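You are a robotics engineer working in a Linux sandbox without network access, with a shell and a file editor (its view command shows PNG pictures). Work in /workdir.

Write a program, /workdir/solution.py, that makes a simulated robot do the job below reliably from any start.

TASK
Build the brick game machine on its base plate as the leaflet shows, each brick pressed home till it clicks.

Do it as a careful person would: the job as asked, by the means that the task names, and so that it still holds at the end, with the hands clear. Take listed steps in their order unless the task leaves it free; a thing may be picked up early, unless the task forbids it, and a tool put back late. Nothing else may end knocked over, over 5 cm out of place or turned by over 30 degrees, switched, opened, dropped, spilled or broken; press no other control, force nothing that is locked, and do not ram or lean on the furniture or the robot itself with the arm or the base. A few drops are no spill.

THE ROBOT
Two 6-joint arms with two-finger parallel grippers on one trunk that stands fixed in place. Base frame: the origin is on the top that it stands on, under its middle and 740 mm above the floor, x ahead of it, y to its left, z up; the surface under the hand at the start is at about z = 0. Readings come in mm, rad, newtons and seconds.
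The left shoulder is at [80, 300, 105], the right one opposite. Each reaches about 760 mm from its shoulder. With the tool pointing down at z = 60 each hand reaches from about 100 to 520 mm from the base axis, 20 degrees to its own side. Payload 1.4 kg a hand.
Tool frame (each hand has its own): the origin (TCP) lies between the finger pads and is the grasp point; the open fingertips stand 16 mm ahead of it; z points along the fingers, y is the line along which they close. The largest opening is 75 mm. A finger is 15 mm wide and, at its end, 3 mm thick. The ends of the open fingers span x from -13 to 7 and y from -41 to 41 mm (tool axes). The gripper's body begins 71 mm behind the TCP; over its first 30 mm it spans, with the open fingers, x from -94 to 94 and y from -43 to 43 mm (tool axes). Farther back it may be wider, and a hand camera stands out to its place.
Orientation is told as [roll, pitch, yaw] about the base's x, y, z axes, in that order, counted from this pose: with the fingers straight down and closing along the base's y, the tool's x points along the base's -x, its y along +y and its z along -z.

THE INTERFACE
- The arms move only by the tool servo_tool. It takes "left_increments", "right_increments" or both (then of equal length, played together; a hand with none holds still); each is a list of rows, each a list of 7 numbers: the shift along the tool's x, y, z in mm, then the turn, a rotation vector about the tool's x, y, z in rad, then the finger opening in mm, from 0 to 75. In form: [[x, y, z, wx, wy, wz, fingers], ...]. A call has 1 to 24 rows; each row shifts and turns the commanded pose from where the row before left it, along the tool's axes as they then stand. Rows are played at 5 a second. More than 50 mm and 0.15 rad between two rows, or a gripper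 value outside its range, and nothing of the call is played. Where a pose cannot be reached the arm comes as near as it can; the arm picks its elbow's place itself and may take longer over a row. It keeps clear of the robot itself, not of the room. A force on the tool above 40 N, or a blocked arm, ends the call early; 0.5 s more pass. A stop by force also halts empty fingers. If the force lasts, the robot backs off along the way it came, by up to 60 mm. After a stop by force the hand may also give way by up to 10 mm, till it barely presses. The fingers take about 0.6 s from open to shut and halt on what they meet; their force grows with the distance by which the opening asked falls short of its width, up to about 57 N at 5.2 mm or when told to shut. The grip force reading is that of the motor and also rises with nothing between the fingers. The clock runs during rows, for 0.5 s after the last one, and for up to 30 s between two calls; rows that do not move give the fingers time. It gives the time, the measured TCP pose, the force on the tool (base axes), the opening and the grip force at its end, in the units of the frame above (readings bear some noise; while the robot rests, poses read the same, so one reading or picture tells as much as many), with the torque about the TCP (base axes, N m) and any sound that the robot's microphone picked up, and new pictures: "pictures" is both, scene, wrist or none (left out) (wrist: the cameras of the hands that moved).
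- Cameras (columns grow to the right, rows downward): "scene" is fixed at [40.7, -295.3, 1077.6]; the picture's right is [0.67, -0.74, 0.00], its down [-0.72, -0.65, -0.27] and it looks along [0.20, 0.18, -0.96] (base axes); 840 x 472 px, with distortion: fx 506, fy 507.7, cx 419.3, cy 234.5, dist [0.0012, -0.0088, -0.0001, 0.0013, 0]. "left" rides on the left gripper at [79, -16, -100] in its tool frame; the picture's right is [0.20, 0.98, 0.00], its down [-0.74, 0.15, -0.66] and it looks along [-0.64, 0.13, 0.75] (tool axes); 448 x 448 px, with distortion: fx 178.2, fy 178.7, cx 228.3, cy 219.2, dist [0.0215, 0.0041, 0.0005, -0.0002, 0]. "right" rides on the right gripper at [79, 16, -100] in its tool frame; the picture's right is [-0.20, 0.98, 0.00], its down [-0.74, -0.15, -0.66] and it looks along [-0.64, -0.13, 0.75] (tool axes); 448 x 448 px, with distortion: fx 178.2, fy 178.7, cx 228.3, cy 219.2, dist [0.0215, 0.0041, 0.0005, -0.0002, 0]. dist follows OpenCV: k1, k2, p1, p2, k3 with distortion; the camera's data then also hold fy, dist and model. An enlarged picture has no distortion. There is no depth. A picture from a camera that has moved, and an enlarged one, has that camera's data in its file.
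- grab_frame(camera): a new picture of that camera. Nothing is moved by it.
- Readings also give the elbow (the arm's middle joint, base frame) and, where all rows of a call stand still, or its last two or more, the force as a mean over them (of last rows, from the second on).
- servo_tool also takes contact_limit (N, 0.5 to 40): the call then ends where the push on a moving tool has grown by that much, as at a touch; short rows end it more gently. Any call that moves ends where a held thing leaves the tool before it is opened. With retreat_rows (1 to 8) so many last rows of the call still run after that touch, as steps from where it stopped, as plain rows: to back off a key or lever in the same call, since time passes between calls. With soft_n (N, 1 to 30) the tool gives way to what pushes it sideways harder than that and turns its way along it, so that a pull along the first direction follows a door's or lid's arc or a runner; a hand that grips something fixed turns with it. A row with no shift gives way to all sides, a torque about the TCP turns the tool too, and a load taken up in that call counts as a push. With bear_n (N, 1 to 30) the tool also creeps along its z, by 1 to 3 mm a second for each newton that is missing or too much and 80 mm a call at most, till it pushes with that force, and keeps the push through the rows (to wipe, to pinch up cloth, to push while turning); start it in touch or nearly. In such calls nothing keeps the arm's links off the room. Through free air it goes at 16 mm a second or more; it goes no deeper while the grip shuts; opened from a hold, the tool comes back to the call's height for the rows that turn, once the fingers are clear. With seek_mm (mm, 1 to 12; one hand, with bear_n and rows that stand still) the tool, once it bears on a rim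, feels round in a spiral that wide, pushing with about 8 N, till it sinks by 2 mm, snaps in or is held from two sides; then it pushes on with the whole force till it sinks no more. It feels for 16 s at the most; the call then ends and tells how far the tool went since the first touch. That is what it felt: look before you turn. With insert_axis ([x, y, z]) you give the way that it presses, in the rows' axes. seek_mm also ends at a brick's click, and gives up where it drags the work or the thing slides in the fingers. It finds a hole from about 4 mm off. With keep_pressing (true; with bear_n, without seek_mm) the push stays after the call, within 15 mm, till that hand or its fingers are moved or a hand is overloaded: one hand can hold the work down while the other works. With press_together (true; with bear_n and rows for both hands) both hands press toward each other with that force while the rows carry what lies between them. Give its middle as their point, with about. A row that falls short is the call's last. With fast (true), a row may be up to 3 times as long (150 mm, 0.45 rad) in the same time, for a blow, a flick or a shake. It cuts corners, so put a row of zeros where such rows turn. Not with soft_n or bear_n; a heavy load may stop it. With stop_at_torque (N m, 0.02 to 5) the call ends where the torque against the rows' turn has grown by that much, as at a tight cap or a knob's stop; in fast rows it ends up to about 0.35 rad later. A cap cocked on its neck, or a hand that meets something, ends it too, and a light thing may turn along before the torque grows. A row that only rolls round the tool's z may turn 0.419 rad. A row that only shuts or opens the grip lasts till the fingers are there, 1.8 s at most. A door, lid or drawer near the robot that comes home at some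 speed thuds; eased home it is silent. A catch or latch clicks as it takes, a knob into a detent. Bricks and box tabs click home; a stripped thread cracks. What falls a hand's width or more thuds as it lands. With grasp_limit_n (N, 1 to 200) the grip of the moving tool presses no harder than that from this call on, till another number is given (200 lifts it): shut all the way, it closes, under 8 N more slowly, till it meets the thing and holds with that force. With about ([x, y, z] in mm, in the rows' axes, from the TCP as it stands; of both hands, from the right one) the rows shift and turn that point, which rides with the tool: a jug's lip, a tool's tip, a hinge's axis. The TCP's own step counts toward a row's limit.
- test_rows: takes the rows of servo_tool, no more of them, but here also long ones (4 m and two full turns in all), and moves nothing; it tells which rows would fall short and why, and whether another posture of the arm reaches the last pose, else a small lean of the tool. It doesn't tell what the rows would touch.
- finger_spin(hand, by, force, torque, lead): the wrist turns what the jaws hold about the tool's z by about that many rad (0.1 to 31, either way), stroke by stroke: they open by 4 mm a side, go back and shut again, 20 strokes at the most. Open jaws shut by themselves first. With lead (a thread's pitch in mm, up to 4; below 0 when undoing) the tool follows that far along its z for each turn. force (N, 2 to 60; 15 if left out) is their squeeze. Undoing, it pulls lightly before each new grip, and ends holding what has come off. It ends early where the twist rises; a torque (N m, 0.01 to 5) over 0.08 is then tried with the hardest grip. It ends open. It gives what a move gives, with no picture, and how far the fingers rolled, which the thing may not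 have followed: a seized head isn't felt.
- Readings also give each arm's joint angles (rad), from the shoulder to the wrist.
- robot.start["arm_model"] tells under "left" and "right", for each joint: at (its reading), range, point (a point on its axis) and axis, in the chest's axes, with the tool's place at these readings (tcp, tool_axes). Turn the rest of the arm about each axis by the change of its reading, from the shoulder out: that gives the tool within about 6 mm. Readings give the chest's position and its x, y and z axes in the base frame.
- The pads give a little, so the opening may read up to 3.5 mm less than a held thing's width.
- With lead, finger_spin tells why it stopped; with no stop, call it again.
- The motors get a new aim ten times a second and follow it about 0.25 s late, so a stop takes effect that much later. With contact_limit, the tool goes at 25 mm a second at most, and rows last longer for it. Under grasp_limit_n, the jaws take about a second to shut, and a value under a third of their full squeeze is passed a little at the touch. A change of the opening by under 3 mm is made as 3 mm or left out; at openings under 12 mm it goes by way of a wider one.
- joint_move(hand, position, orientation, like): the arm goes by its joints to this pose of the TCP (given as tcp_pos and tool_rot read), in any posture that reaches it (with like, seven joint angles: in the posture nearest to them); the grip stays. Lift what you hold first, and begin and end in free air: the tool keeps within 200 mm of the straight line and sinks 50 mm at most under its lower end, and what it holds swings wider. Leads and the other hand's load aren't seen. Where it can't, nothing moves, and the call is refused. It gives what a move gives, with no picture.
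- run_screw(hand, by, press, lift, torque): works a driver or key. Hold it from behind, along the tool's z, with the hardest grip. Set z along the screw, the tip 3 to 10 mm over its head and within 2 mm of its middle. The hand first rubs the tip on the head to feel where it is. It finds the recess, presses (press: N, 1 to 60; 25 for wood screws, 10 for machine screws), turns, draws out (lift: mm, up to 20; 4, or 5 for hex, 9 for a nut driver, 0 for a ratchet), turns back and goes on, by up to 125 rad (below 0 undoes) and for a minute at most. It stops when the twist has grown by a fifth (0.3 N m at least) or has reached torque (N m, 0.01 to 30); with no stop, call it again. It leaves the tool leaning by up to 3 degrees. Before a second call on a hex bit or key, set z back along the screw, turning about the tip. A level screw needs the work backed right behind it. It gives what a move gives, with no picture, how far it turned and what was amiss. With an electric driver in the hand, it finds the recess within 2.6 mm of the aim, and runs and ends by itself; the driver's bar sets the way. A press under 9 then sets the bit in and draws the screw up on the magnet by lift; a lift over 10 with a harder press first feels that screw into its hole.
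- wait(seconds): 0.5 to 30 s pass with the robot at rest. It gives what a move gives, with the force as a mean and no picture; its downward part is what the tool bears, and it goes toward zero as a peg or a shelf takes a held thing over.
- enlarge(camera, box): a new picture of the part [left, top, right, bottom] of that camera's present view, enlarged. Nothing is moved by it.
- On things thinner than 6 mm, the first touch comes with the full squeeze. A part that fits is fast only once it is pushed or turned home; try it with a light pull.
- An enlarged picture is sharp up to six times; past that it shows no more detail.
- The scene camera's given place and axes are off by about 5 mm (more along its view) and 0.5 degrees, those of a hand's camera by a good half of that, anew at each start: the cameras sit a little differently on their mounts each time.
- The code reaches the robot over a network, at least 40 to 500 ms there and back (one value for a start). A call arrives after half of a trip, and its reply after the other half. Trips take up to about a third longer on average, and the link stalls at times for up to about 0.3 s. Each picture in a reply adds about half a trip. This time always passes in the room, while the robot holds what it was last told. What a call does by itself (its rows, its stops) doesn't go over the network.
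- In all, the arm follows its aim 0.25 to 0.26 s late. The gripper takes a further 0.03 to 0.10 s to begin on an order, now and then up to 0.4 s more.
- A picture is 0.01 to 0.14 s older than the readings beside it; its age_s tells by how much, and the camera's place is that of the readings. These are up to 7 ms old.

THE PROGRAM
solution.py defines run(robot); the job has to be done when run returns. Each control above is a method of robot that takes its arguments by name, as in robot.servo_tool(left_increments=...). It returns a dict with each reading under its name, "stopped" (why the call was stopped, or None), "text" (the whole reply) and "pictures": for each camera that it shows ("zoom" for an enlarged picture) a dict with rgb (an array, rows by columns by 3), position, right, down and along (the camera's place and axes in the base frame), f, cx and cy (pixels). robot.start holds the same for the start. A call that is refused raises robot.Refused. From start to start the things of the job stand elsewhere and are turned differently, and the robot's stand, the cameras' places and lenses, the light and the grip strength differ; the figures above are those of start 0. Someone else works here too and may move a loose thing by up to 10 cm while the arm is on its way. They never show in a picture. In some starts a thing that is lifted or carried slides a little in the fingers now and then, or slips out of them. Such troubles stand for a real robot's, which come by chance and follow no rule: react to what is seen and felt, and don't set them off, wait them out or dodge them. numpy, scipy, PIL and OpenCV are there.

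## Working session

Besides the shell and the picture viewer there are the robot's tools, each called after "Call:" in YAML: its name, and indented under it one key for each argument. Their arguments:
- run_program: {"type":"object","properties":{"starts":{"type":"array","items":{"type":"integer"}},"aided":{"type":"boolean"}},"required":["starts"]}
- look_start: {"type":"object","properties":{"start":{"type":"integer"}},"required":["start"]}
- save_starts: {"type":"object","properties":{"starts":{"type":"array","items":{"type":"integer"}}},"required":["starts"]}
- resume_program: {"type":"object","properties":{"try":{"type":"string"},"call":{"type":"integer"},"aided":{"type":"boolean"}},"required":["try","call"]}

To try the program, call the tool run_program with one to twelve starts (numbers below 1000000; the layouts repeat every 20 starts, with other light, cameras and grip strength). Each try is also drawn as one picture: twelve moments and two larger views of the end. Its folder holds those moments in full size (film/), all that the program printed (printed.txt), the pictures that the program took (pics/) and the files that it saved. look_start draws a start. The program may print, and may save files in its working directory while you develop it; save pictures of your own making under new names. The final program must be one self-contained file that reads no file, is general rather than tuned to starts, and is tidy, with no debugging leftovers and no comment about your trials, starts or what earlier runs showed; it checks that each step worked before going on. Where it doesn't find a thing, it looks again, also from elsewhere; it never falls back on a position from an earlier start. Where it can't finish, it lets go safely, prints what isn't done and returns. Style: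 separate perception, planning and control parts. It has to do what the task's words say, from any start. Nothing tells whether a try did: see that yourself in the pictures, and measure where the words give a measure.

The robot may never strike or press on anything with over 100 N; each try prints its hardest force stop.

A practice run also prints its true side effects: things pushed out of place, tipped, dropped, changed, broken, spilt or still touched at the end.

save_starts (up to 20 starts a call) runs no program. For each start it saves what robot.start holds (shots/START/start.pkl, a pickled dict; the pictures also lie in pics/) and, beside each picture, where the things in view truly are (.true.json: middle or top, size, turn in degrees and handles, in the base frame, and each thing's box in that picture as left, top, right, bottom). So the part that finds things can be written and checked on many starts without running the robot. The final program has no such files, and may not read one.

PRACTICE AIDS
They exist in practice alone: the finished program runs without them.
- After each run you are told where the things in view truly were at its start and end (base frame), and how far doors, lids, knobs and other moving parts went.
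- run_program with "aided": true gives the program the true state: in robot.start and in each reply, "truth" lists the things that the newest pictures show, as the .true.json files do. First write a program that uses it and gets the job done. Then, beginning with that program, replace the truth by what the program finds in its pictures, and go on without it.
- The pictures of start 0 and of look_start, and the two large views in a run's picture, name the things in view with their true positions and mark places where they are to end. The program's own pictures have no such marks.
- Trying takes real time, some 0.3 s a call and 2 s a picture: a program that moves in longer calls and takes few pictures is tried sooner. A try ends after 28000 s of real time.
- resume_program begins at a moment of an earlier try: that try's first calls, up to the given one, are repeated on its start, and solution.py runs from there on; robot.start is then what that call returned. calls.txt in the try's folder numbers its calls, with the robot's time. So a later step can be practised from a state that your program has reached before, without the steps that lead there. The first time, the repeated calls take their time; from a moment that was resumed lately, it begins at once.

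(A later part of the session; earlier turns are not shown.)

```bash
cd /workdir && cat src/60_arm.py src/65_station.py
```

```text
# =============================================================================
# Control: one soft arm with its gripper and camera
# =============================================================================

class Setback(Exception):
    """A step did not work and may be tried anew."""


class ModelMoved(Setback):
    """The model has to be found again first."""


class Arm:
    """Drives the joints through their friction: each one moves only when its aim is a band ahead of it."""

    BAND = np.array([7, 25, 21, 22, 18, 18]) * 1e-3
    STICTION = np.array([[6, 18, 12, 7, 7, 0], [6, 3, 8, 7, 8, 0]]) * 1e-3
    PULSE_GAIN = np.array([0.45, 0.8, 0.6, 0.55, 0.45, 0.55])
    PULSE_SCATTER = np.array([1.2, 4.0, 3.0, 2.0, 1.2, 1.2]) * 1e-3
    SHOULDER = np.eye(6)[1]

    def __init__(self, robot, hand, sounds):
        self.robot, self.hand, self.side = robot, hand, HANDS[hand]
        self.chain = Chain(robot.start["arm_model"][hand], np.round(robot.start["chest position"]), self.side)
        self.lens = robot.start["pictures"][hand]
        self.sounds = sounds
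        self._read(robot.start)
        self.aim = self.q.copy()
        self.push = np.zeros(6)
        self.bands, self.stiction = np.array([self.BAND] * 2), self.STICTION.copy()
        self.fingers = FULL_OPENING
        self.held, self.held_width = None, 0.0
        self.given_mount = inverse(self.chain.forward(self.q)) @ camera_frame(self.lens)
        self.calibration = Calibration(self.chain, self.given_mount)

    def _read(self, reply):
        self.reply = reply
        angles = np.array(reply[f"{self.hand}_joint angles"])[MOVING_JOINTS]
        implied = self.chain.solve(tool_pose(reply[f"{self.hand}_tcp_pos"], *reply[f"{self.hand}_tool_rot"][::-1]))
        agree = implied is not None and np.abs(implied - angles).max() < 0.01
        self.q = (angles + implied) / 2 if agree else angles
        self.opening = reply[f"{self.hand}_gripper_width"]
        self.force = np.array(reply[f"{self.hand}_contact_force"])
        self.sounds += (reply.get("heard") or "").replace(",", " ").split()

    @property
    def tool(self):
        return self.calibration.tool(self.q, self.push)

    def posture(self, tool):
        q = self.calibration.solve(tool)
        if self.chain.slack(q) < 0.025:
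            raise Setback(f"the {self.hand} arm does not reach")
        return q

    def play(self, aims, step=45.0):
        """Sends joint aims, one to a row unless they lie more than a step apart."""
        aims = self._paced(np.clip(aims, *(self.chain.limits + [0.012, -0.012]).T), step)
        for first in range(0, len(aims), 24):
            poses = [self.chain.forward(q) for q in [self.aim, *aims[first:first + 24]]]
            rows = [[*twist_between(a, b).tolist(), float(self.fingers)] for a, b in zip(poses, poses[1:])]
            self._read(self.robot.servo_tool(**{f"{self.hand}_increments": rows}))
            self.aim = np.array(aims[first:first + 24][-1])
            if self.reply["stopped"]:
                self.aim = self.q.copy()
                raise Setback(f"the {self.hand} arm was stopped: {self.reply['stopped']}")
            if f"{self.hand} hand out of reach" in self.reply["text"]:
                self.reset_aim()
                raise Setback(f"the {self.hand} arm fell short of its aim")

    def reset_aim(self):
        """Rows count from the commanded pose, which any stop changes; this makes it the present pose."""
        self.aim = self.q.copy()
        with contextlib.suppress(self.robot.Refused):
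            self._read(self.robot.joint_move(hand=self.hand, position=self.reply[f"{self.hand}_tcp_pos"],
                                             orientation=self.reply[f"{self.hand}_tool_rot"],
                                             like=self.reply[f"{self.hand}_joint angles"]))

    def _paced(self, aims, step):
        """The aims with as many between them as keeps each row within the step."""
        result, last = [], self.aim
        for aim in aims:
            for count in itertools.count(1):
                between = np.linspace(last, aim, count + 1)
                poses = [self.chain.forward(q) for q in between]
                twists = np.array([twist_between(a, b) for a, b in zip(poses, poses[1:])])
                if norm(twists[:, :3]).max() <= step and norm(twists[:, 3:]).max() <= 0.14:
                    break
            result += list(between[1:])
            last = aim
        return result

    def lead(self, change):
        """How far the aims have to be ahead of joints that are to change by so much."""
        return np.clip(change / 0.004, -1, 1) * np.where(change > 0, self.bands[1], self.bands[0])

    def follow(self, path):
        """Takes the joints briskly along a path."""
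        changes = np.diff([self.q, *path], axis=0)
        aims = [q + 0.85 * self.lead(change) for q, change in zip(path, changes)]
        self.push = np.where(np.abs(changes[-1]) > 0.004, np.sign(changes[-1]), self.push)
        self.play(aims + aims[-1:] * 2)

    def slide(self, tool):
        """Takes the tool gently along a straight line, and learns from how far each joint trails."""
        start, step = self.tool, twist_between(self.tool, tool)
        shares = np.linspace(0, 1, int(norm(step[:3]) / 25) + 2)[1:]
        path = [self.q] + [self.posture(twisted(start, step * share)) for share in shares]
        changes = np.diff(path, axis=0)
        self.push = np.where(np.abs(changes[-1]) > 0.004, np.sign(changes[-1]), self.push)
        self.play([self.q + 0.9 * self.lead(changes[0])])
        aims = [q + self.lead(change) for q, change in zip(path[1:], changes)]
        self.play(aims + aims[-1:], 12.0)
        entries = (changes[-1] > 0).astype(int), range(6)
        trail = np.clip(np.sign(changes[-1]) * (self.aim - self.q), 0.2 * self.BAND, 1.9 * self.BAND)
        self.bands[entries] += 0.4 * (trail - self.bands[entries]) * (np.abs(changes[-1]) > 0.015)

    def misalignment(self, carried, target, tolerance, hover=0.0):
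        """How far a frame that rides on the tool is from its target, and how the joints change that, in tolerances.

        With a hover, the frame is to wait that high, where the shoulder alone will bring it down onto the target.
        """
        now, jacobian = self.tool @ carried, self.chain.jacobian(self.q, carried[:3, 3])
        error = np.r_[target[:3, 3] - now[:3, 3], rotvec(target[:3, :3] @ now[:3, :3].T)]
        landing = np.eye(6)
        if hover:
            landing[[0, 1, 3, 4, 5], 2] = -jacobian[[0, 1, 3, 4, 5], 1] / jacobian[2, 1]
        return (landing @ error + hover * np.eye(6)[2]) / tolerance, landing @ jacobian / tolerance[:, None]

    def nudge(self, error, effect):
        """Mends a misalignment by a brief pulse on those joints that add the least scatter."""
        def plan(joints):
            change = np.zeros(6)
            change[list(joints)] = np.linalg.lstsq(effect[:, joints], error, rcond=None)[0]
            left, scatter = error - effect @ change, np.hypot(self.PULSE_SCATTER, 0.25 * change) * (change != 0)
            return not within_tolerance(left, 0.8), left @ left + ((effect * scatter) ** 2).sum(), change

        choices = (joints for count in range(1, 7) for joints in itertools.combinations(range(6), count))
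        change = min(map(plan, choices), key=lambda option: option[:2])[2]
        start, way, size = self.q, np.sign(change), np.abs(change)
        entries = (way > 0).astype(int), range(6)
        pulse = self.bands[entries] + self.stiction[entries] + np.minimum(size / self.PULSE_GAIN, size + 0.009)
        self.play([start + way * pulse, start + change], 49.0)
        self.push = np.where(way != 0, way, self.push)
        lacking = way * (start + change - self.q) / self.PULSE_GAIN
        self.stiction[entries] += np.clip(lacking * 0.7 / (1 + size / 0.01), -0.005, 0.005)
        self.stiction = np.clip(self.stiction, self.STICTION - 0.012, self.STICTION + 0.016)

    def align(self, carried, target, tolerance, hover=0.0, tries=8):
        for _ in range(tries):
            error, effect = self.misalignment(carried, target, tolerance, hover)
            if within_tolerance(error):
                break
            self.nudge(error, effect)

    def swing(self, point, height):
        """Brings a point of the tool to a height by the shoulder, while friction holds the other joints."""
        start, slope = self.q, self.chain.jacobian(self.q, point)[2, 1]
        way = self.push[1] = 1 if apply(self.tool, point)[2] > height else -1
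        for extra in (0, 0.005, 0.01):
            to_go = (height - apply(self.tool, point)[2]) / slope
            if extra and way * to_go * -slope < 1.0:
                break
            taut = self.q[1] - start[1] + way * (self.bands[int(way > 0), 1] + extra)
            self.play(start + np.outer(taut + np.linspace(0, to_go, 3), self.SHOULDER), 12.0)

    def press(self, point, force):
        """Presses a point of the tool straight down."""
        aim = pressing_aim(self.chain, self.q, point, force - 1.5 * (1 - self.SHOULDER))
        self.play(np.linspace(self.aim, aim + self.lead(self.SHOULDER), 4)[1:])

    def relax(self):
        self.play(np.linspace(self.aim, self.q + 0.7 * self.lead(-self.SHOULDER), 3)[1:])

    def grip(self, opening):
        self.fingers = opening
        self.play([self.aim] * 2)

    def take(self, area):
        """A view of an area of the hand's picture, once the arm is at rest."""
        for _ in range(3):
            data = self.robot.enlarge(camera=self.hand, box=list(area))["pictures"]["zoom"]
            view = View(data, self.calibration, self.q, self.push.copy(), self.opening)
            moved = twist_between(self.chain.forward(self.q) @ self.given_mount, camera_frame(data))
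            if norm(moved[:3]) < 2 and norm(moved[3:]) < 0.013:
                break
            self.play([self.aim])
        return view

    def look(self, points, margin=12.0):
        """A view that shows the given points of the base frame."""
        seen = apply(inverse(self.tool @ self.calibration.mount), points)
        flat = seen[:, :2] / np.maximum(seen[:, 2:], 30)
        flat *= 1 + self.lens["dist"][0] * (flat ** 2).sum(1, keepdims=True)
        size = np.array(self.lens["rgb"].shape[1::-1])
        pixels = np.clip(flat * self.lens["f"] + [self.lens["cx"], self.lens["cy"]], 0, size)
        side = int(np.clip(np.ptp(pixels, axis=0).max() + 2 * margin, size.min() / 5, size.min()))
        left, top = np.clip((pixels.min(0) + pixels.max(0) - side) / 2, 0, size - side).astype(int).tolist()
        return self.take([left, top, left + side, top + side])


def tolerances(across, height, tilt, yaw):
    return np.array([across, across, height, tilt, tilt, yaw])


def within_tolerance(error, factor=1.0):
    return max(norm(error[:2]), abs(error[2]), norm(error[3:5]), abs(error[5])) < factor


# =============================================================================
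# Control: taking the arms about the table and looking around
# =============================================================================

class Station:
    """Both arms and what they know of the table. One arm works while the other is parked."""

    def __init__(self, robot):
        self.sounds = []
        self.arms = [Arm(robot, hand, self.sounds) for hand in HANDS]
        self.world = World()
        self.scans = itertools.count()
        self.last_driven = None

    def space(self, arm, without=None):
        return Space(arm, self.arms, self.world, [thing for thing in self.world.things if thing is not without])

    def obstacles(self, with_model=True):
        return solids(stand_blocks(self.arms) + (self.world.model.blocks if with_model else []))

    def working_arm_first(self):
        return sorted(self.arms, key=lambda arm: -norm(arm.q - PARKED))

    def _go(self, arm, q):
        if arm is not self.last_driven:
            arm.reset_aim()
            self.last_driven = arm
        load = arm.held.extremes if arm.held else np.zeros((0, 3))
        arm.follow(self.space(arm).route(arm.q, q, max(arm.opening, arm.fingers), load))

    def park(self, arm):
        if np.abs(arm.q - PARKED).max() > 0.08:
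            self._go(arm, PARKED)

    def travel(self, arm, q):
        for other in self.arms:
            if other is not arm:
                self.park(other)
        self._go(arm, q)

    def measure_mount(self, arm):
        """Finds how the camera sits on the hand, against backgrounds until one shows the fingertips well."""
        results = []
        for x, y in ((330, 260), (300, 190), (380, 200), (270, 280)):
            self.travel(arm, arm.posture(tool_pose([x, arm.side * y, 110])))
            tips = np.concatenate([solid.corners for solid in finger_solids(FULL_OPENING, 1)])
            results.append(mount_from_fingertips(arm.look(apply(arm.tool, tips), 20)))
            if results[-1][1] > 0.5:
                break
        arm.calibration.set_mount(max(results, key=lambda result: result[1])[0])

    def scan(self, near, far):
        """Views of the table between near and far to each arm's side; no far means past the board's end."""
        views, board = [], self.world.board
        for arm in self.working_arm_first():
            cells = table_cells(arm.side, near, far or max(arm.side * board.low[1], arm.side * board.high[1]) + 70)
            arm.fingers = FULL_OPENING
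            for q, area in self.space(arm).cover(cells, next(self.scans)) if len(cells) else ():
                self.travel(arm, q)
                views.append(arm.take(area))
        return views

    def overviews(self, centre, radius):
        """Views of the surroundings of a point, one after the other and each from elsewhere."""
        around = centre + ring(8) * radius
        for arm in sorted(self.arms, key=lambda arm: norm(arm.chain.base - centre)):
            for q in self.space(arm).diverse_viewpoints(centre, 3, (240, 300, 380)):
                if not arm.held:
                    arm.fingers = FULL_OPENING
                self.travel(arm, q)
                yield arm.look(around)

    def _plate_sightings(self, plate):
        sightings = []
        for arm in self.working_arm_first():
            for q in sorted(self.space(arm).diverse_viewpoints(plate.centre, 6, (200, 260, 320, 380)), key=lambda q: q[5]):
                self.travel(arm, q)
                view = arm.look(plate.extremes, 25)
                found = Finder(view.picture(), None, self.obstacles(False)).find([plate.shape])
                sightings += [Sighting(view, thing) for thing in found if thing.score > SURE]
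        return sightings

    def _piece_sightings(self, views, least_score, kinds=KIT):
        obstacles = self.obstacles()
        return group_sightings([Sighting(view, thing) for view in views
                                for thing in pieces_in(view, self.world.board, obstacles, kinds)
                                if thing.score > least_score], 35)

    def survey(self):
        """Calibrates arms and cameras, and finds base plate, board and pieces."""
        world, calibrations = self.world, [arm.calibration for arm in self.arms]
        for arm in self.arms:
            self.measure_mount(arm)
        views = self.scan(-100, 390)
        plates = [thing for view in views
                  for thing in Finder(view.picture(), None, self.obstacles(False)).find([model_shape(LEAFLET[:1])])]
        for plate in sorted(plates, key=lambda thing: -thing.score)[:3]:
            sightings = self._plate_sightings(plate)
            if len(sightings) >= 5:
                break
        else:
            raise Setback("the base plate was not found")
        world.model = Thing(model_shape(LEAFLET[:1]), calibrate(calibrations, sightings))
        world.board = find_board(view.picture() for view in views)
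        views += self.scan(400, None)
        world.model.frame = calibrate(calibrations, sightings, self._piece_sightings(views, 0.65))
        world.board = find_board(view.picture() for view in views)
        world.pieces = [group[0].thing for group in self._piece_sightings(views, SURE - 0.02)]

    def look_around(self, centre, kind):
        """Takes stock of the pieces near a point, from more sides as long as none of the kind shows."""
        for view in self.overviews(centre, 130):
            found = [group[0].thing for group in self._piece_sightings([view], SURE - 0.02)]
            self.world.renew(found)
            if any(thing.kind is kind and norm(thing.centre - centre) < 130 for thing in found):
                return

    def search_table(self, kind):
        """Looks over the whole table for a piece of this kind, then more closely at whatever may be one."""
        likely = [group[0].thing for group in self._piece_sightings(self.scan(-100, None), 0.4, [kind])]
        self.world.renew([thing for thing in likely if thing.score > SURE])
        for thing in sorted(likely, key=lambda thing: thing.kind.look != kind.look)[:6]:
            if not any(piece.kind is kind for piece in self.world.pieces):
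                self.look_around(thing.centre, kind)

    def find_model(self):
        """Finds the model anew, as it may have been moved or have lost its last parts."""
        model = self.world.model
        shapes = list(dict.fromkeys(model.shape.minus(model.shape.parts[:0:-1][:count]) for count in (0, 1, 3)))
        for view in self.overviews(model.centre, 150):
            found = Finder(view.picture(), self.world.board, self.obstacles(False)).find(shapes, heading(model.frame))
            best = max(found, key=lambda thing: thing.score, default=None)
            if best and best.score > 0.62:
                model.frame = best.frame
                return
        raise ModelMoved("the model was not found")

    def inspect_model(self):
        """Checks the uncovered parts. One that no view shows in its place counts as a loose piece again."""
        model = self.world.model
        doubtful, strays, located = model.shape.uncovered(), {}, False
        for view in self.overviews(model.centre, 75) if doubtful else ():
            picture = view.picture()
            seen = refit_model(picture, model, model.shape.centre, True)
            if seen.score < FAIR_FIT:
                continue
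            model.frame, located = seen.frame, True
            for part in list(doubtful):
                piece, in_place = part_as_seen(picture, model, part)
                strays[part] = strays.get(part) or piece
                if in_place:
                    doubtful.remove(part)
            if not doubtful:
                break
        if doubtful and not located:
            raise ModelMoved("the model is not where it was")
        model.shape = model.shape.minus(doubtful)
        for part in doubtful:
            print(f"The {part.kind.name} is not in its place")
            if strays[part]:
                self.world.pieces.append(strays[part])
            else:
                self.look_around(model.frame[:3, 3], part.kind)
```

```bash
cd /workdir && cat src/70_handling.py src/75_seating.py
```

```text
# =============================================================================
# Control: taking a piece and setting it down
# =============================================================================

def confirm_piece(station, arm, piece):
    """Measures the piece from above. If it is not as planned for, the surroundings are looked at anew."""
    view = arm.look(piece.extremes, 28)
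    found = [thing for thing in pieces_in(view, station.world.board, station.obstacles(), [piece.kind])
             if thing.score > 0.6 and norm(thing.centre - piece.centre) < 40]
    seen = min(found, key=lambda thing: norm(thing.centre - piece.centre), default=None)
    if seen is None or seen.kind is piece.kind and piece.seen_closely and seen.score < piece.score:
        kept = refit(view.picture(), piece, spread(5, 0.06, piece.shape.centre), [station.world.model])
        seen = kept if kept.score > GOOD_FIT + 0.08 else seen
    if seen and seen.kind is piece.kind:
        frame = nearest_equal(piece.kind, seen.frame, piece.frame)
        if norm(seen.centre - piece.centre) < 18 and norm(twist_between(piece.frame, frame)[3:]) < 0.2:
            piece.frame = frame
            return
    station.world.pieces.remove(piece)
    if seen:
        seen.seen_closely = True
        station.world.renew([seen])
    else:
        station.look_around(piece.centre, piece.kind)
    raise Setback(f"the {piece.kind.name} does not lie as it was seen before")


def close_in(arm, piece, grasp, model):
    """Brings the open fingers around the piece."""
    tool = piece.frame @ grasp.tool
    upward = unit(Z - tool[2, 1] * tool[:3, 1])
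    above = shift(upward * (piece.extremes[:, 2].max() - tip_corners(tool)[:, 2].min() + 3)) @ tool
    tips = shift(TIP * Z)
    arm.fingers = grasp.opening
    arm.slide(above)
    arm.align(tips, above @ tips, tolerances(1.5 if grasp.on_studs else 2.5, 4, 0.03, 0.03))
    if not grasp.on_studs:
        arm.slide(shift(2 * Z) @ tool)
    leeway = 1.0 if piece.kind.height == PLATE_HEIGHT else 2.0
    tolerance = tolerances(0.6, 1.5, 0.015, 0.015) if grasp.on_studs else tolerances(1.2, leeway, 0.015, 0.025)
    hover = 3.0 * grasp.on_studs
    for leniency in (1.3, 1.3, 1.3, 1.8, 2.5):
        picture = arm.look(piece.extremes).picture()
        seen = refit(picture, piece, spread(2, 0.015, piece.shape.centre), [model])
        if seen.score < GOOD_FIT:
            seen = refit(picture, piece, spread(4, 0.06, piece.shape.centre), [model])
        if seen.score < FAIR_FIT:
            raise Setback(f"the {piece.kind.name} was lost from sight")
        piece.frame = seen.frame
        if within_tolerance(arm.misalignment(tips, piece.frame @ grasp.tool @ tips, tolerance, hover)[0], leniency):
            break
        arm.align(tips, piece.frame @ grasp.tool @ tips, tolerance, hover, 5)
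    else:
        raise Setback(f"the fingers did not come into line with the {piece.kind.name}")
    if grasp.on_studs:
        arm.swing(TIP * Z, apply(piece.frame @ grasp.tool, TIP * Z)[2] - 1.2)


def check_hold(arm, picture, in_front=()):
    """Measures how the piece sits in the fingers."""
    if arm.opening < arm.held_width - 3:
        raise Setback(f"the {arm.held.kind.name} is not in the fingers")
    piece, axes = Thing(arm.held.shape, arm.tool @ arm.held.frame), arm.held.frame[:3, :3].T
    pads = apply(inverse(arm.held.frame), (TIP - 3) * Z)
    seen = refit(picture, piece, spread([1, 0.5, 0.7], [0.01, 0.03, 0.02], pads, axes), in_front)
    if seen.score < max(arm.held.score - 0.08, GOOD_FIT):
        slid = refit(picture, piece, spread([4, 1, 4], [0.04, 0.2, 0.06], pads, axes), in_front)
        seen = max(seen, slid, key=lambda thing: thing.score)
    if seen.score < FAIR_FIT:
        raise Setback(f"the {piece.kind.name} sits askew in the fingers")
    arm.held = Thing(seen.shape, inverse(arm.tool) @ seen.frame, seen.score)
    return seen


def pick_up(station, move):
    arm, piece, grasp = move.arm, move.piece, move.grasp
    above = arm.posture(shift(STANDOFF * Z) @ piece.frame @ grasp.tool)
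    arm.fingers = FULL_OPENING if station.space(arm).clearance(above, FULL_OPENING) > 12 else grasp.opening
    station.travel(arm, above)
    confirm_piece(station, arm, piece)
    close_in(arm, piece, grasp, station.world.model)
    arm.grip(0)
    if abs(arm.opening + 1 - grasp.width) > 2:
        raise Setback(f"the fingers closed to {arm.opening:.0f} mm on the {piece.kind.name}")
    in_hand = inverse(arm.tool) @ piece.frame
    closing = grasp.across
    squared = turn(np.cross(in_hand[:3, :3] @ closing, Y)) @ in_hand
    arm.held = Thing(piece.shape, shift(-Y * apply(squared, piece.kind.centre)[1]) @ squared, 0.8)
    arm.held_width = grasp.width
    station.world.pieces.remove(piece)
    arm.slide(shift(STANDOFF * Z) @ arm.tool)
    check_hold(arm, arm.look(apply(arm.tool, arm.held.extremes)).picture())


def rise(arm, height):
    """Lifts the tool straight up, as far as the arm reaches."""
    for share in (1, 0.7, 0.45, 0.25):
        tool = shift(share * height * Z) @ arm.tool
        if arm.chain.slack(arm.calibration.solve(tool)) > 0.035:
            return arm.slide(tool)


def set_down(station, arm, spots):
    """Lays the held piece on the first of the spots that the arm can serve, and looks how it came to lie."""
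    shape, opening = arm.held.shape, min(arm.opening + 12, FULL_OPENING)
    tool = station.space(arm).release_pose(arm.held, opening, spots)
    if tool is None:
        raise Setback(f"there is no place to set the {shape.kind.name} down")
    station.travel(arm, arm.posture(shift(30 * Z) @ tool))
    arm.slide(shift(3 * Z) @ tool)
    arm.swing(arm.held.centre, apply(tool, arm.held.centre)[2] - 1.5)
    arm.relax()
    piece, arm.held = Thing(shape, arm.tool @ arm.held.frame), None
    station.world.pieces.append(piece)
    arm.grip(opening)
    rise(arm, STANDOFF)
    arm.grip(FULL_OPENING)
    found = pieces_in(arm.look(piece.extremes, 28), station.world.board, station.obstacles(), [shape.kind])
    found = [thing for thing in found if thing.score > 0.6 and thing.kind is shape.kind and thing.coincides(piece, 30)]
    station.world.pieces.remove(piece)
    station.world.renew(found)
    if not found:
        station.look_around(piece.centre, shape.kind)


# =============================================================================
# Control: pressing a piece home
# =============================================================================

class Seating:
    """Brings the held piece over its studs by sight, sets it on them and presses till it clicks."""

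    HOVER = 3.2
    TRIAL_OFFSETS = [(0, 0)] * 4 + [(0.6, 0), (-0.6, 0), (0, 0.5), (0, -0.5), (0, 0), (1.1, 0), (-1.1, 0), (0, 0)]

    def __init__(self, station, arm, part, target):
        self.station, self.arm, self.part, self.target = station, arm, part, target
        self.model = station.world.model
        self.studs = apply(inverse(target) @ part.frame, engaged_studs(part))
        self.ranging = Ranging(arm.calibration.mount[:3, 3])
        self.miss = None     # the twist from the seat to the piece, as last seen
        self.level = np.inf  # the seat's height while the model stands on the board
        self.sunk = 0.0      # how far the last push took the piece down
        self.clings = False  # whether the model has risen with the piece
        reach = part.kind.half[0]
        self.tolerance = tolerances(0.4, 2.2, 0.45 / max(reach, 25), 0.1 if part.kind.form == "round" else 0.3 / reach)

    @property
    def seat(self):
        return self.model.frame @ self.target

    def observe(self, widely=False):
        """Measures piece and model in one picture."""
        arm, kind, reach = self.arm, self.part.kind, 100 if widely else 22
        near_seat = apply(self.target, box([*-kind.half - reach, -reach], [*kind.half + reach, 0]))
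        near_seat = apply(self.model.frame, np.clip(near_seat, self.model.shape.extremes.min(0), self.model.shape.extremes.max(0)))
        picture = arm.look(np.r_[apply(arm.tool, arm.held.extremes), near_seat], 14 if widely else 4).picture()
        piece = check_hold(arm, picture, [self.model])
        arm.held.frame = self.ranging.steadied(arm.held)
        seen = refit_model(picture, self.model, self.target[:3, 3], widely, [piece])
        if seen.score < GOOD_FIT and not widely:
            return self.observe(True)
        if seen.score < GOOD_FIT:
            raise ModelMoved("the model is not where it was")
        self.model.frame, self.model.score = seen.frame, seen.score
        self.miss = twist_between(self.seat, arm.tool @ arm.held.frame)
        self.clings |= self.seat[2, 3] > self.level + 2.5 and self.miss[2] < STUD_HEIGHT

    def over_studs(self):
        return norm(self.miss[:2]) < 3 and self.miss[2] > -2.5 and norm(self.miss[3:5]) < 0.15

    def engaged(self):
        deep = self.miss[2] < 1.3 or self.sunk > 0.9 and self.miss[2] < STUD_HEIGHT - 1
        return self.over_studs() and (deep or self.clings)

    def approach(self):
        """Comes down a little away from the pieces that stand beside the seat."""
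        arm, aside = self.arm, 5.0 * away_from_neighbours(self.part, self.model.shape.parts)

        def waiting(height):
            return self.model.frame @ shift(aside + height * Z) @ self.target

        self.station.travel(arm, arm.posture(waiting(30) @ inverse(arm.held.frame)))
        self.observe(True)
        if aside.any() or norm(self.miss[:2]) > 10:
            arm.align(arm.held.frame, waiting(30), tolerances(2, 5, 0.03, 0.03))
        arm.slide(waiting(STUD_HEIGHT + self.HOVER + 1) @ inverse(arm.held.frame))

    def land(self, offset):
        """Nudges the piece over its studs and lowers it onto them."""
        arm = self.arm
        for leniency in np.geomspace(1, 2.5, 12):
            self.observe()
            self.level = min(self.level, self.seat[2, 3] + 0.5)
            landing = shift(offset + STUD_HEIGHT * Z) @ self.seat
            error, effect = arm.misalignment(arm.held.frame, landing, self.tolerance, self.HOVER)
            if within_tolerance(error, leniency) or self.engaged():
                break
            arm.nudge(error, effect)
        arm.swing(arm.held.frame[:3, 3], min(self.seat[2, 3], self.level + 1) + min(self.miss[2], STUD_HEIGHT) - 1.2)
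        self.observe()

    def push(self, patience):
        """Presses harder step by step until there is a sound, or the piece sinks no more or not at all."""
        arm, heard, touch = self.arm, len(self.arm.sounds), None
        enough = 2.5 + 2.4 * len(self.studs) + patience * (0.5 if juts_out(self.part) else 2)
        for force in rising_forces(self.part):
            before = self.miss[2]
            arm.press(apply(arm.held.frame, self.studs.mean(0)), force)
            self.observe()
            touch = self.miss[2] if touch is None else touch
            self.sunk = touch - self.miss[2]
            stalled = force >= enough and before - self.miss[2] < 0.15 and (self.sunk < 0.4 or self.miss[2] < 0.8)
            if arm.sounds[heard:] or stalled or not self.over_studs() or norm(arm.force) > 33:
                return

    def feel_distance(self):
        """A piece that did not go on rests on the studs' tops, which tells how far from the camera it is."""
        lowest = apply(twisted(pose(), self.miss), self.studs)[:, 2].min()
        self.ranging.lower_by(0.9 * np.clip(lowest - STUD_HEIGHT, -2, 1), self.arm.tool[2, :3])

    def let_go(self):
        arm, space = self.arm, self.station.space(self.arm)
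        openings = [min(arm.held_width + play, FULL_OPENING) for play in (16, 12, 9, 6)]
        arm.held, self.model.shape = None, self.model.shape.plus(self.part)
        arm.grip(next((opening for opening in openings if space.clearance(arm.q, opening) > 1), openings[-1]))
        arm.swing(TIP * Z, apply(arm.tool, TIP * Z)[2] + 7)
        rise(arm, 23)

    def run(self):
        """Leaves the piece on its studs with the hand above it."""
        arm = self.arm
        self.approach()
        for attempt, offset in enumerate(self.TRIAL_OFFSETS):
            self.sunk, heard = 0.0, len(arm.sounds)
            self.land(unit(arm.tool[:3, :2].T * [1, 1, 0]).T @ offset)
            if self.engaged() or norm(self.miss[:2]) < 1.2 + norm(offset):
                self.push(attempt)
                arm.relax()
                if self.engaged() or "click" in arm.sounds[heard:] and self.miss[2] < STUD_HEIGHT / 2:
                    return self.let_go()
                if not self.over_studs():
                    raise ModelMoved("the model gave way")
                self.feel_distance()
            foot = arm.held.frame[:3, 3]
            arm.swing(foot, apply(arm.tool, foot)[2] + self.HOVER + 0.5)
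        raise Setback(f"the {self.part.kind.name} does not go onto its studs")


def press_with_fingertips(station, spot):
    """Presses on a spot of the model with the shut fingers, harder step by step until there is a sound."""
    model = station.world.model
    options = [(arm, station.space(arm).fingertip_pose(apply(model.frame, spot.top), heading(model.frame @ spot.part.frame)))
               for arm in station.working_arm_first()]
    arm, tool = next(((arm, tool) for arm, tool in options if tool is not None), (None, None))
    if arm is None:
        return
    tool, tip = inverse(model.frame) @ tool, shift(apply(inverse(tool) @ model.frame, spot.top))
    arm.fingers = 30
    station.travel(arm, arm.posture(model.frame @ shift(20 * Z) @ tool))
    seen = refit_model(arm.look(model.extremes).picture(), model, spot.top, True)
    if seen.score < GOOD_FIT:
        raise ModelMoved("the model is not where it was")
    model.frame = seen.frame
    arm.grip(0)
    arm.slide(model.frame @ shift(6 * Z) @ tool)
    arm.align(tip, model.frame @ tool @ tip, tolerances(1.0, 2.5, 0.06, 0.06), 4.0)
    heard = len(arm.sounds)
    arm.swing(tip[:3, 3], apply(model.frame, spot.top)[2] - 0.8)
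    for force in spot.forces:
        if not arm.sounds[heard:] and norm(arm.force) < 34:
            arm.press(tip[:3, 3], force)
    arm.relax()
    arm.swing(tip[:3, 3], apply(model.frame, spot.top)[2] + 5)
    rise(arm, 18)
```

```bash
cd /workdir && cat src/80_job.py src/37_track.py src/36_calibrate.py; cat tmp/xlib.py tmp/x.py
```

```text
# =============================================================================
# The job
# =============================================================================

class Job:
    """Works through the leaflet, part by part."""

    TRIES = 16

    def __init__(self, robot):
        self.station = Station(robot)
        self.arms, self.world = self.station.arms, self.station.world
        self.troubles = Setback, robot.Refused
        self.loose = 0         # parts that have yet to click
        self.newest = None     # the part that was put on last, until it is made fast
        self.unsettled = False  # whether something was heard to pop or fall

    @property
    def missing(self):
        built = self.world.model.shape.parts if self.world.model else ()
        return [part for part in LEAFLET[1:] if part not in built]

    def persist(self, step, *arguments):
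        """Repeats a step until it tells that it is done, tidying up after each setback."""
        for _ in range(self.TRIES):
            try:
                if step(*arguments):
                    return
            except self.troubles as trouble:
                print(f"Setback: {trouble}")
                self.recover(isinstance(trouble, ModelMoved))
        raise Setback("too many tries have failed")

    def recover(self, model_moved=False):
        """Gets the hands empty and into free air."""
        for _ in range(3):
            try:
                for arm in self.station.working_arm_first():
                    self.free_hand(arm)
                self.station.last_driven = None
                if model_moved:
                    self.station.find_model()
                    self.station.inspect_model()
                return
            except self.troubles as trouble:
                print(f"Setback: {trouble}")

    def free_hand(self, arm):
        if arm.held and arm.opening > 5:
            arm.relax()
            rise(arm, 30)
            set_down(self.station, arm, spots_as_held(self.arms, self.world, arm))
            return
        lost, arm.held = arm.held, None
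        if self.station.space(arm).clearance(arm.q, arm.opening) < 12:
            arm.relax()
            arm.grip(min(arm.opening + 5, FULL_OPENING))
            rise(arm, 30)
        if lost:
            self.station.look_around(np.r_[apply(arm.tool, lost.centre)[:2], BOARD_HEIGHT], lost.kind)

    def prepare(self):
        self.station.survey()
        self.world.model.frame = best_heading(self.arms, self.world)
        return True

    def advance(self, handicaps):
        """Moves a piece on its way to the next place of the model; tells whether it is there."""
        part = self.missing[0]
        move = Planner(self.arms, self.world, part, handicaps).next_move()
        if move is None:
            self.station.search_table(part.kind)
            return False
        arm, way = move.arm, (move.arm, move.grasp.facing)
        handicap, handicaps[way] = handicaps[way], 2 * handicaps[way] + 1
        pick_up(self.station, move)
        if move.spot is not None:
            set_down(self.station, arm, [move.spot, *spots_as_held(self.arms, self.world, arm)])
            handicaps[way] = handicap + 0.5
            return False
        _, target = Planner(self.arms, self.world, part, handicaps).seat(arm, inverse(arm.held.frame), move.grasp.release, True)
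        if target is None:
            raise Setback(f"the {part.kind.name} cannot be seated as it is held")
        try:
            Seating(self.station, arm, part, target).run()
        except self.troubles:
            if part in self.missing:
                raise
            self.recover()
        self.newest = part
        return True

    def listen(self):
        """Counts in the sounds since the last time. A part that comes loose pops once for each that bears it."""
        sounds = self.station.sounds
        pops = [sound for sound, _ in itertools.groupby(sounds)].count("pop")
        self.loose = max(self.loose + pops - sounds.count("click"), int(sounds[-1:] == ["pop"]))
        self.unsettled |= any(sound != "click" for sound in sounds)
        sounds.clear()

    def press_home(self, spots, anyway=False):
        """Presses on one spot after the other while a click is still owed."""
        while spots and (self.loose or anyway):
            press_with_fingertips(self.station, spots.pop(0))
            self.listen()
        return True

    def make_fast(self, part):
        """Gets the clicks that are owed. The bearer of a jutting part is pressed down again in any case."""
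        clicked, owed = "click" in self.station.sounds, self.loose
        self.loose += 1
        self.listen()
        spots = sorted(pressing_spots(self.world.model.shape.parts),
                       key=lambda spot: (clicked or spot.part is not part, part.step - spot.part.step > 1, juts_out(spot.part)))
        own = [spot for spot in spots if spot.part is part]
        if juts_out(part):
            self.persist(self.press_home, [] if clicked else list(own))
            spots = [spot for spot in spots if clicked or spot not in own]
            self.persist(self.press_home, [spots.pop(0)], True)
        self.persist(self.press_home, spots[:6 if self.loose > owed else 1])

    def inspect(self):
        count = len(self.missing)
        self.station.inspect_model()
        self.loose, self.unsettled = max(0, self.loose + count - len(self.missing)), False
        return True

    def build(self):
        self.persist(self.prepare)
        for _ in range(2 * len(LEAFLET)):
            owed = self.loose
            self.persist(self.advance, collections.Counter())
            self.make_fast(self.newest)
            print(f"Step {self.newest.step}: the {self.newest.kind.name} is on")
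            if self.loose > owed or self.unsettled or not self.missing:
                self.persist(self.inspect)
            if not self.missing:
                return

    def finish(self):
        self.recover()
        for arm in self.arms:
            self.station.park(arm)

    def report(self):
        if self.loose:
            print(f"Not done: {self.loose} of the parts were not heard to click")
        for part in self.missing:
            print(f"Not done: the {part.kind.name} of step {part.step} is not built in")


def run(robot):
    job = Job(robot)
    for stage in (job.build, job.finish):
        try:
            stage()
        except job.troubles as trouble:
            print(f"Giving up: {trouble}")
    job.report()


# =============================================================================
# Perception: keeping track of things
# =============================================================================

SURE = 0.7
GOOD_FIT = 0.5
FAIR_FIT = 0.4


def pieces_in(view, board, obstacles, kinds=KIT):
    """The loose pieces in a view that have the colour of one of the kinds."""
    finder = Finder(view.picture(), board, obstacles)
    one_of_each_colour = {kind.colour: kind for kind in kinds}.values()
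    return [thing for kind in one_of_each_colour for thing in finder.find(lookalikes(kind))]


def equal_poses(kind, frame):
    count = min(kind.symmetry, 16)
    return [frame @ turn(Z * 2 * np.pi * index / count) for index in range(count)]


def nearest_equal(kind, frame, like):
    """The pose that looks the same as the given one and is turned most like the other."""
    angle = heading(inverse(frame) @ like)
    return frame @ turn(Z * (angle - wrap(angle, 2 * np.pi / kind.symmetry) * (kind.form != "round")))


def refit(picture, thing, covariance, in_front=()):
    """The thing as the picture shows it near its last pose; other things may screen it."""
    to_camera = inverse(picture.frame)
    screens = picture.screens + [solid.moved(to_camera @ other.frame) for other in in_front for solid in other.shape.screens]
    fit = Fitter(picture, thing.shape.outline, screens).fit(to_camera @ thing.frame, covariance)
    frame = picture.frame @ fit.frame
    return Thing(thing.shape, nearest_equal(thing.kind, frame, thing.frame), fit.score)


def refit_model(picture, model, about, widely, in_front=()):
    """The model near its last pose. A wide search also tries it a stud aside, as rows of studs look alike."""
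    covariance = spread(1.5, [0.005, 0.005, 0.012], about)
    seen = refit(picture, model, covariance * (12 if widely else 1), in_front)
    while widely:
        others = [refit(picture, Thing(model.shape, seen.frame @ shift(PITCH * way)), covariance / 9, in_front)
                  for way in (X, Y, -X, -Y)]
        best = max(others, key=lambda thing: thing.score)
        if best.score < seen.score + 0.02:
            break
        seen = best
    return seen


def part_as_seen(picture, model, part):
    """The piece at or near a part's place on the model, or None; and whether it is in place."""
    piece, rest = Thing(piece_shape(part.kind), model.frame @ part.frame), Thing(model.shape.minus([part]), model.frame)
    seen = refit(picture, piece, spread(0.4, 0.005), [rest])
    if seen.score < GOOD_FIT + 0.1:
        perched = refit(picture, Thing(piece.shape, shift(STUD_HEIGHT * Z) @ piece.frame), spread([3, 3, 1], 0.08), [rest])
        if perched.score > max(seen.score + 0.15, GOOD_FIT):
            return perched, False
    return (seen, True) if seen.score > FAIR_FIT else (None, False)


class Ranging:
    """A held piece's distance from the camera. One picture shows it poorly, so it is averaged, or felt."""

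    def __init__(self, eye):
        self.eye, self.sights, self.felt = eye, [], None

    @property
    def distance(self):
        return self.felt or np.mean(norm(self.sights))

    def steadied(self, held):
        """The newly seen pose, slid along the line of sight. A piece that has slipped is measured afresh."""
        sight = held.centre - self.eye
        if self.sights and norm(np.cross(unit(sight), self.sights[0])) > 1.5:
            self.sights, self.felt = [], None
        self.sights.append(sight)
        return shift(unit(sight) * self.distance - sight) @ held.frame

    def lower_by(self, height, up):
        self.felt = self.distance - height / (unit(self.sights[-1]) @ up)


# =============================================================================
# Perception: calibration from the fingertips and from things seen in several views
# =============================================================================

def mount_from_fingertips(view):
    """The camera's true pose on the tool, and how well the fingertips were matched."""
    mount = view.calibration.mount
    fit = Fitter(view.picture(), Outline.of_fingertips(view.opening)).fit(
        inverse(mount), spread([3, 3, 7], 0.004, TIP * Z, mount[:3, :3]))
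    return inverse(fit.frame), fit.score


class Sighting:
    """A thing in one view. It is kept in the camera's axes, so it follows a new calibration."""

    def __init__(self, view, thing):
        self.view, self.shape, self.score = view, thing.shape, thing.score
        self.seen = inverse(view.camera) @ thing.frame

    @property
    def thing(self):
        return Thing(self.shape, self.view.camera @ self.seen, self.score)


def group_sightings(sightings, reach):
    """The sightings of each thing, the best one first."""
    groups = []
    for sighting in sorted(sightings, key=lambda sighting: -sighting.score):
        thing = sighting.thing
        match = min(groups, key=lambda group: norm(group[0].thing.centre - thing.centre), default=None)
        if match and match[0].thing.coincides(thing, reach) and all(s.view is not sighting.view for s in match):
            match.append(sighting)
        else:
            groups.append([sighting])
    return groups


def calibrate(calibrations, plate_sightings, groups=()):
    """Sets joint offsets and camera mounts so that all views agree on a level base plate and on the pieces' tops."""
    plate = plate_sightings[0].thing.frame
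    plate = pose(rot(Z * heading(plate)), [*plate[:2, 3], BOARD_HEIGHT])
    quarters = [turn(Z * np.pi / 2 * np.round((heading(plate) - heading(s.thing.frame)) * 2 / np.pi))
                for s in plate_sightings]
    groups = [group for group in groups if len(group) > 1]
    views = {s.view for s in itertools.chain(plate_sightings, *groups)}

    def adopt(values):
        for calibration, own in zip(calibrations, values[3:].reshape(-1, 9)):
            calibration.adjust(own)
        return twisted(plate, np.array([values[0], values[1], 0, 0, 0, values[2] / 100]))

    def misfit(values):
        level = adopt(values)
        cameras = {view: view.camera for view in views}
        errors = [twist_between(level, cameras[s.view] @ s.seen @ quarter) / np.repeat([0.7, 0.004], 3)
                  for s, quarter in zip(plate_sightings, quarters)]
        for group in groups:
            tops = np.array([apply(cameras[s.view] @ s.seen, s.shape.kind.height * Z) for s in group])
            rays = unit(tops - [cameras[s.view][:3, 3] for s in group])
            weights = (np.eye(3) - 0.8 * rays[:, None] * rays[..., None]).reshape(-1, 3) / 1.2
            weighted = np.einsum("ij,ij->i", weights, np.repeat(tops, 3, 0))
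            errors.append(weights @ np.linalg.solve(weights.T @ weights, weights.T @ weighted) - weighted)
        return np.concatenate([*errors, values[3:]])

    values = least_squares(misfit, np.zeros(3 + 9 * len(calibrations)), method="lm", max_nfev=90).x
    return adopt(least_squares(misfit, values, loss="cauchy", f_scale=2.5, max_nfev=12).x)

import pickle,time,traceback,builtins
np.set_printoptions(precision=2,suppress=True,linewidth=220)
LOGF=open('dev.txt','w');REC=dict(pulses=[],views=[],fits=[]);NOW=dict(t=0,call=0,pic=0)
def log(*a): builtins.print(f"[{NOW['t']:.0f} c{NOW['call']} v{len(REC['views'])-1}]",*a,file=LOGF,flush=True)
def print(*a):
    log('PRINT',*a)
    if not str(a[0]).startswith(('Step','Not done: the','Setback')): builtins.print(f"{NOW['t']:.0f}",*a)
class Spy:
    def __init__(s,r):
        s.r=r;s.start=dict(r.start)
        if RESUME: s.start['pictures']=pickle.load(open(f'/workdir/runs/{RESUME[0]}/rec.pkl','rb'))['start']['pictures']
        s.Refused=r.Refused
    def __getattr__(s,n):
        def f(**k):
            if NOW['t']>LIMIT: raise KeyboardInterrupt
            x=getattr(s.r,n)(**k);NOW['call']+=1;NOW['t']=x.get('t',NOW['t'])
            if x.get('heard'): log('HEARD',x['heard'],'|',[f.name for f in traceback.extract_stack() if f.name not in ('_','f','play')][-2:])
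            elif 'heard' in x['text']: log('LOSTSOUND',n,x['text'][-200:])
            if x.get('stopped'): log('STOPPED',x['stopped'],[l for l in x['text'].split('\n') if not l.startswith(('left','right','chest','t:'))])
            if 'out of reach' in x['text']: log('SHORT',[l for l in x['text'].split('\n') if 'out of reach' in l],[f.name for f in traceback.extract_stack() if f.name not in ('_','f','play')][-3:])
            return x
        return f
def wrapm(owner,name):
    def deco(w):
        old=getattr(owner,name) if owner else globals()[name]
        def f(*a,**k): return w(old,*a,**k)
        setattr(owner,name,f) if owner else globals().__setitem__(name,f)
    return deco
DEG=np.array([1,1,1,57.3,57.3,57.3])
def desc(t): return f"{t.kind.name} {t.centre.round()} y{np.degrees(heading(t.frame)):.0f} t{np.degrees(np.arccos(np.clip(t.frame[2,2],-1,1))):.0f} s{t.score:.2f}"
@wrapm(Arm,'take')
def _(o,a,area):
    v=o(a,area);d=dict(v.data);d['rgb']=cv2.imencode('.jpg',d['rgb'],[cv2.IMWRITE_JPEG_QUALITY,97,cv2.IMWRITE_JPEG_SAMPLING_FACTOR,cv2.IMWRITE_JPEG_SAMPLING_FACTOR_444])[1]
    w=JOB[0].world
    REC['views'].append(dict(data=d,hand=a.hand,q=v.q,camera=v.camera,mount=a.calibration.mount,opening=v.opening,board=w.board and w.board.low,model=w.model and (w.model.frame.copy(),len(w.model.shape.parts))));return v
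@wrapm(Arm,'nudge')
def _(o,a,e,J):
    q=a.q.copy();K=(a.bands.copy(),a.stiction.copy());aims=[];p=a.play
    a.play=lambda A,*r:(aims.append(np.array(A)),p(A,*r))
    try:o(a,e,J)
    finally:del a.play
    REC['pulses'].append((a.hand,q,aims[0]-q,a.q-q,K,e))
@wrapm(None,'refit')
def _(o,p,t,c,f=()):
    r=o(p,t,c,f);REC['fits'].append((len(REC['views'])-1,t.kind.name,len(t.shape.parts),t.frame.copy(),c,r.frame.copy(),r.score,[x.extremes for x in f]));return r
@wrapm(None,'pieces_in')
def _(o,v,*a):
    r=o(v,*a)
    if JOB[0].world.pieces:log('  found',[desc(t) for t in r if t.score>.4])
    return r
@wrapm(None,'mount_from_fingertips')
def _(o,v):
    r=o(v);log('mount',round(r[1],2));return r
@wrapm(Job,'prepare')
def _(o,j):
    r=o(j);log('board',j.world.board.low,'offsets',[a.calibration.offsets*1e3 for a in j.arms])
    for t in j.world.things:log('  ',desc(t))
    return r
@wrapm(None,'pick_up')
def _(o,s,m):
    log(f'PICK #{LEAFLET.index(JOB[0].missing[0])}',desc(m.piece),m.arm.hand,f'cost {m.cost:.1f} facing {m.grasp.facing} pitch {m.grasp.pitch:.2f} studs {m.grasp.on_studs} skew {norm(m.grasp.skew):.2f}',None if m.spot is None else m.spot[:3,3].round());snap()
    o(s,m);log('  held',m.arm.opening,f'{m.arm.held.score:.2f}',twist_between(inverse(m.grasp.tool),m.arm.held.frame)*DEG)
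@wrapm(None,'close_in')
def _(o,a,p,g,m):
    n=len(REC['pulses']);o(a,p,g,m);log('  grasp err',twist_between(p.frame@g.tool,a.tool)*DEG,'pulses',len(REC['pulses'])-n,f"s{REC['fits'][-1][6]:.2f}")
@wrapm(Seating,'observe')
def _(o,s,*a):
    o(s,*a);log('    ',[f.name for f in traceback.extract_stack() if f.name not in ('_','f','clicks')][-1][:5],getattr(s.arm,'asked',0),'miss',s.miss*DEG,f'{s.arm.held.score:.2f} {s.model.score:.2f}','F',s.arm.force,'W',s.seat[:3,3].round(1),(s.model.frame[2,:2]*57).round(1),f'd{norm(s.ranging.sights[-1])-s.ranging.distance:.1f}');s.arm.asked=0
@wrapm(Seating,'run')
def _(o,s):
    r=o(s);log('SEATED',s.part.kind.name);return r
@wrapm(None,'press_with_fingertips')
def _(o,s,p):
    n=len(s.sounds);o(s,p);log('FINGERTIP',p.part.kind.name,p.top.round(),'click' in s.sounds[n:])
@wrapm(Arm,'press')
def _(o,a,p,f,*t):
    o(a,p,f,*t);a.asked=f
    if not a.held: log('     tip',f,'F',a.force,apply(inverse(JOB[0].world.model.frame)@a.tool,p).round(1))
@wrapm(Seating,'let_go')
def _(o,s):
    s.observe();o(s)
    if DEVLOOK: s.arm.look(s.model.extremes)
@wrapm(Job,'prepare')
def _(o,j):
    if RESUME is None: return o(j)
    R=pickle.load(open(f'/workdir/runs/{RESUME[0]}/rec.pkl','rb'));restore(j,R['snaps'][RESUME[1]]);NOW['call']=RESUME[1];return True
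for _n in ('look_around','search_table','find_model','inspect_model'):
    @wrapm(Station,_n)
    def _(o,*a,_n=_n):
        log(_n);return o(*a)
JOB=[];SNAPS={}
@wrapm(Job,'__init__')
def _(o,j,r): o(j,r);JOB.append(j)
def snap():
    j=JOB[0];w=j.world
    SNAPS[NOW['call']]=pickle.loads(pickle.dumps(dict(arms=[dict(aim=a.aim,push=a.push,bands=a.bands,stiction=a.stiction,fingers=a.fingers,given_mount=a.given_mount,mount=a.calibration.mount,offsets=a.calibration.offsets,q=a.q) for a in j.arms],board=w.board.low,model=(w.model.frame,len(w.model.shape.parts)),pieces=[(p.kind.name,p.frame) for p in w.pieces])))
def restore(j,S):
    for a,d in zip(j.arms,S['arms']):
        d=dict(d);a.calibration.mount=d.pop('mount');a.calibration.offsets=d.pop('offsets');a.__dict__.update(d)
    w=j.world;w.board=Board(S['board'],S['board']+BOARD_SIZE);w.model=Thing(model_shape(LEAFLET[:S['model'][1]]),S['model'][0]);K={k.name:k for k in KIT}
    w.pieces=[Thing(piece_shape(K[n]),f,.8) for n,f in S['pieces']]
@wrapm(None,'run')
def _(o,robot):
    try: o(Spy(robot))
    except KeyboardInterrupt: print('LIMIT')
    except Exception: print(traceback.format_exc()[-900:])
    finally:
        builtins.print('built',17-len(JOB[0].missing),'t',round(NOW['t']),'cpu',round(time.process_time()));REC['snaps']=SNAPS;REC['start']=robot.start;pickle.dump(REC,open('rec.pkl','wb'))
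LIMIT=2200;RESUME=None;DEVLOOK=False
```

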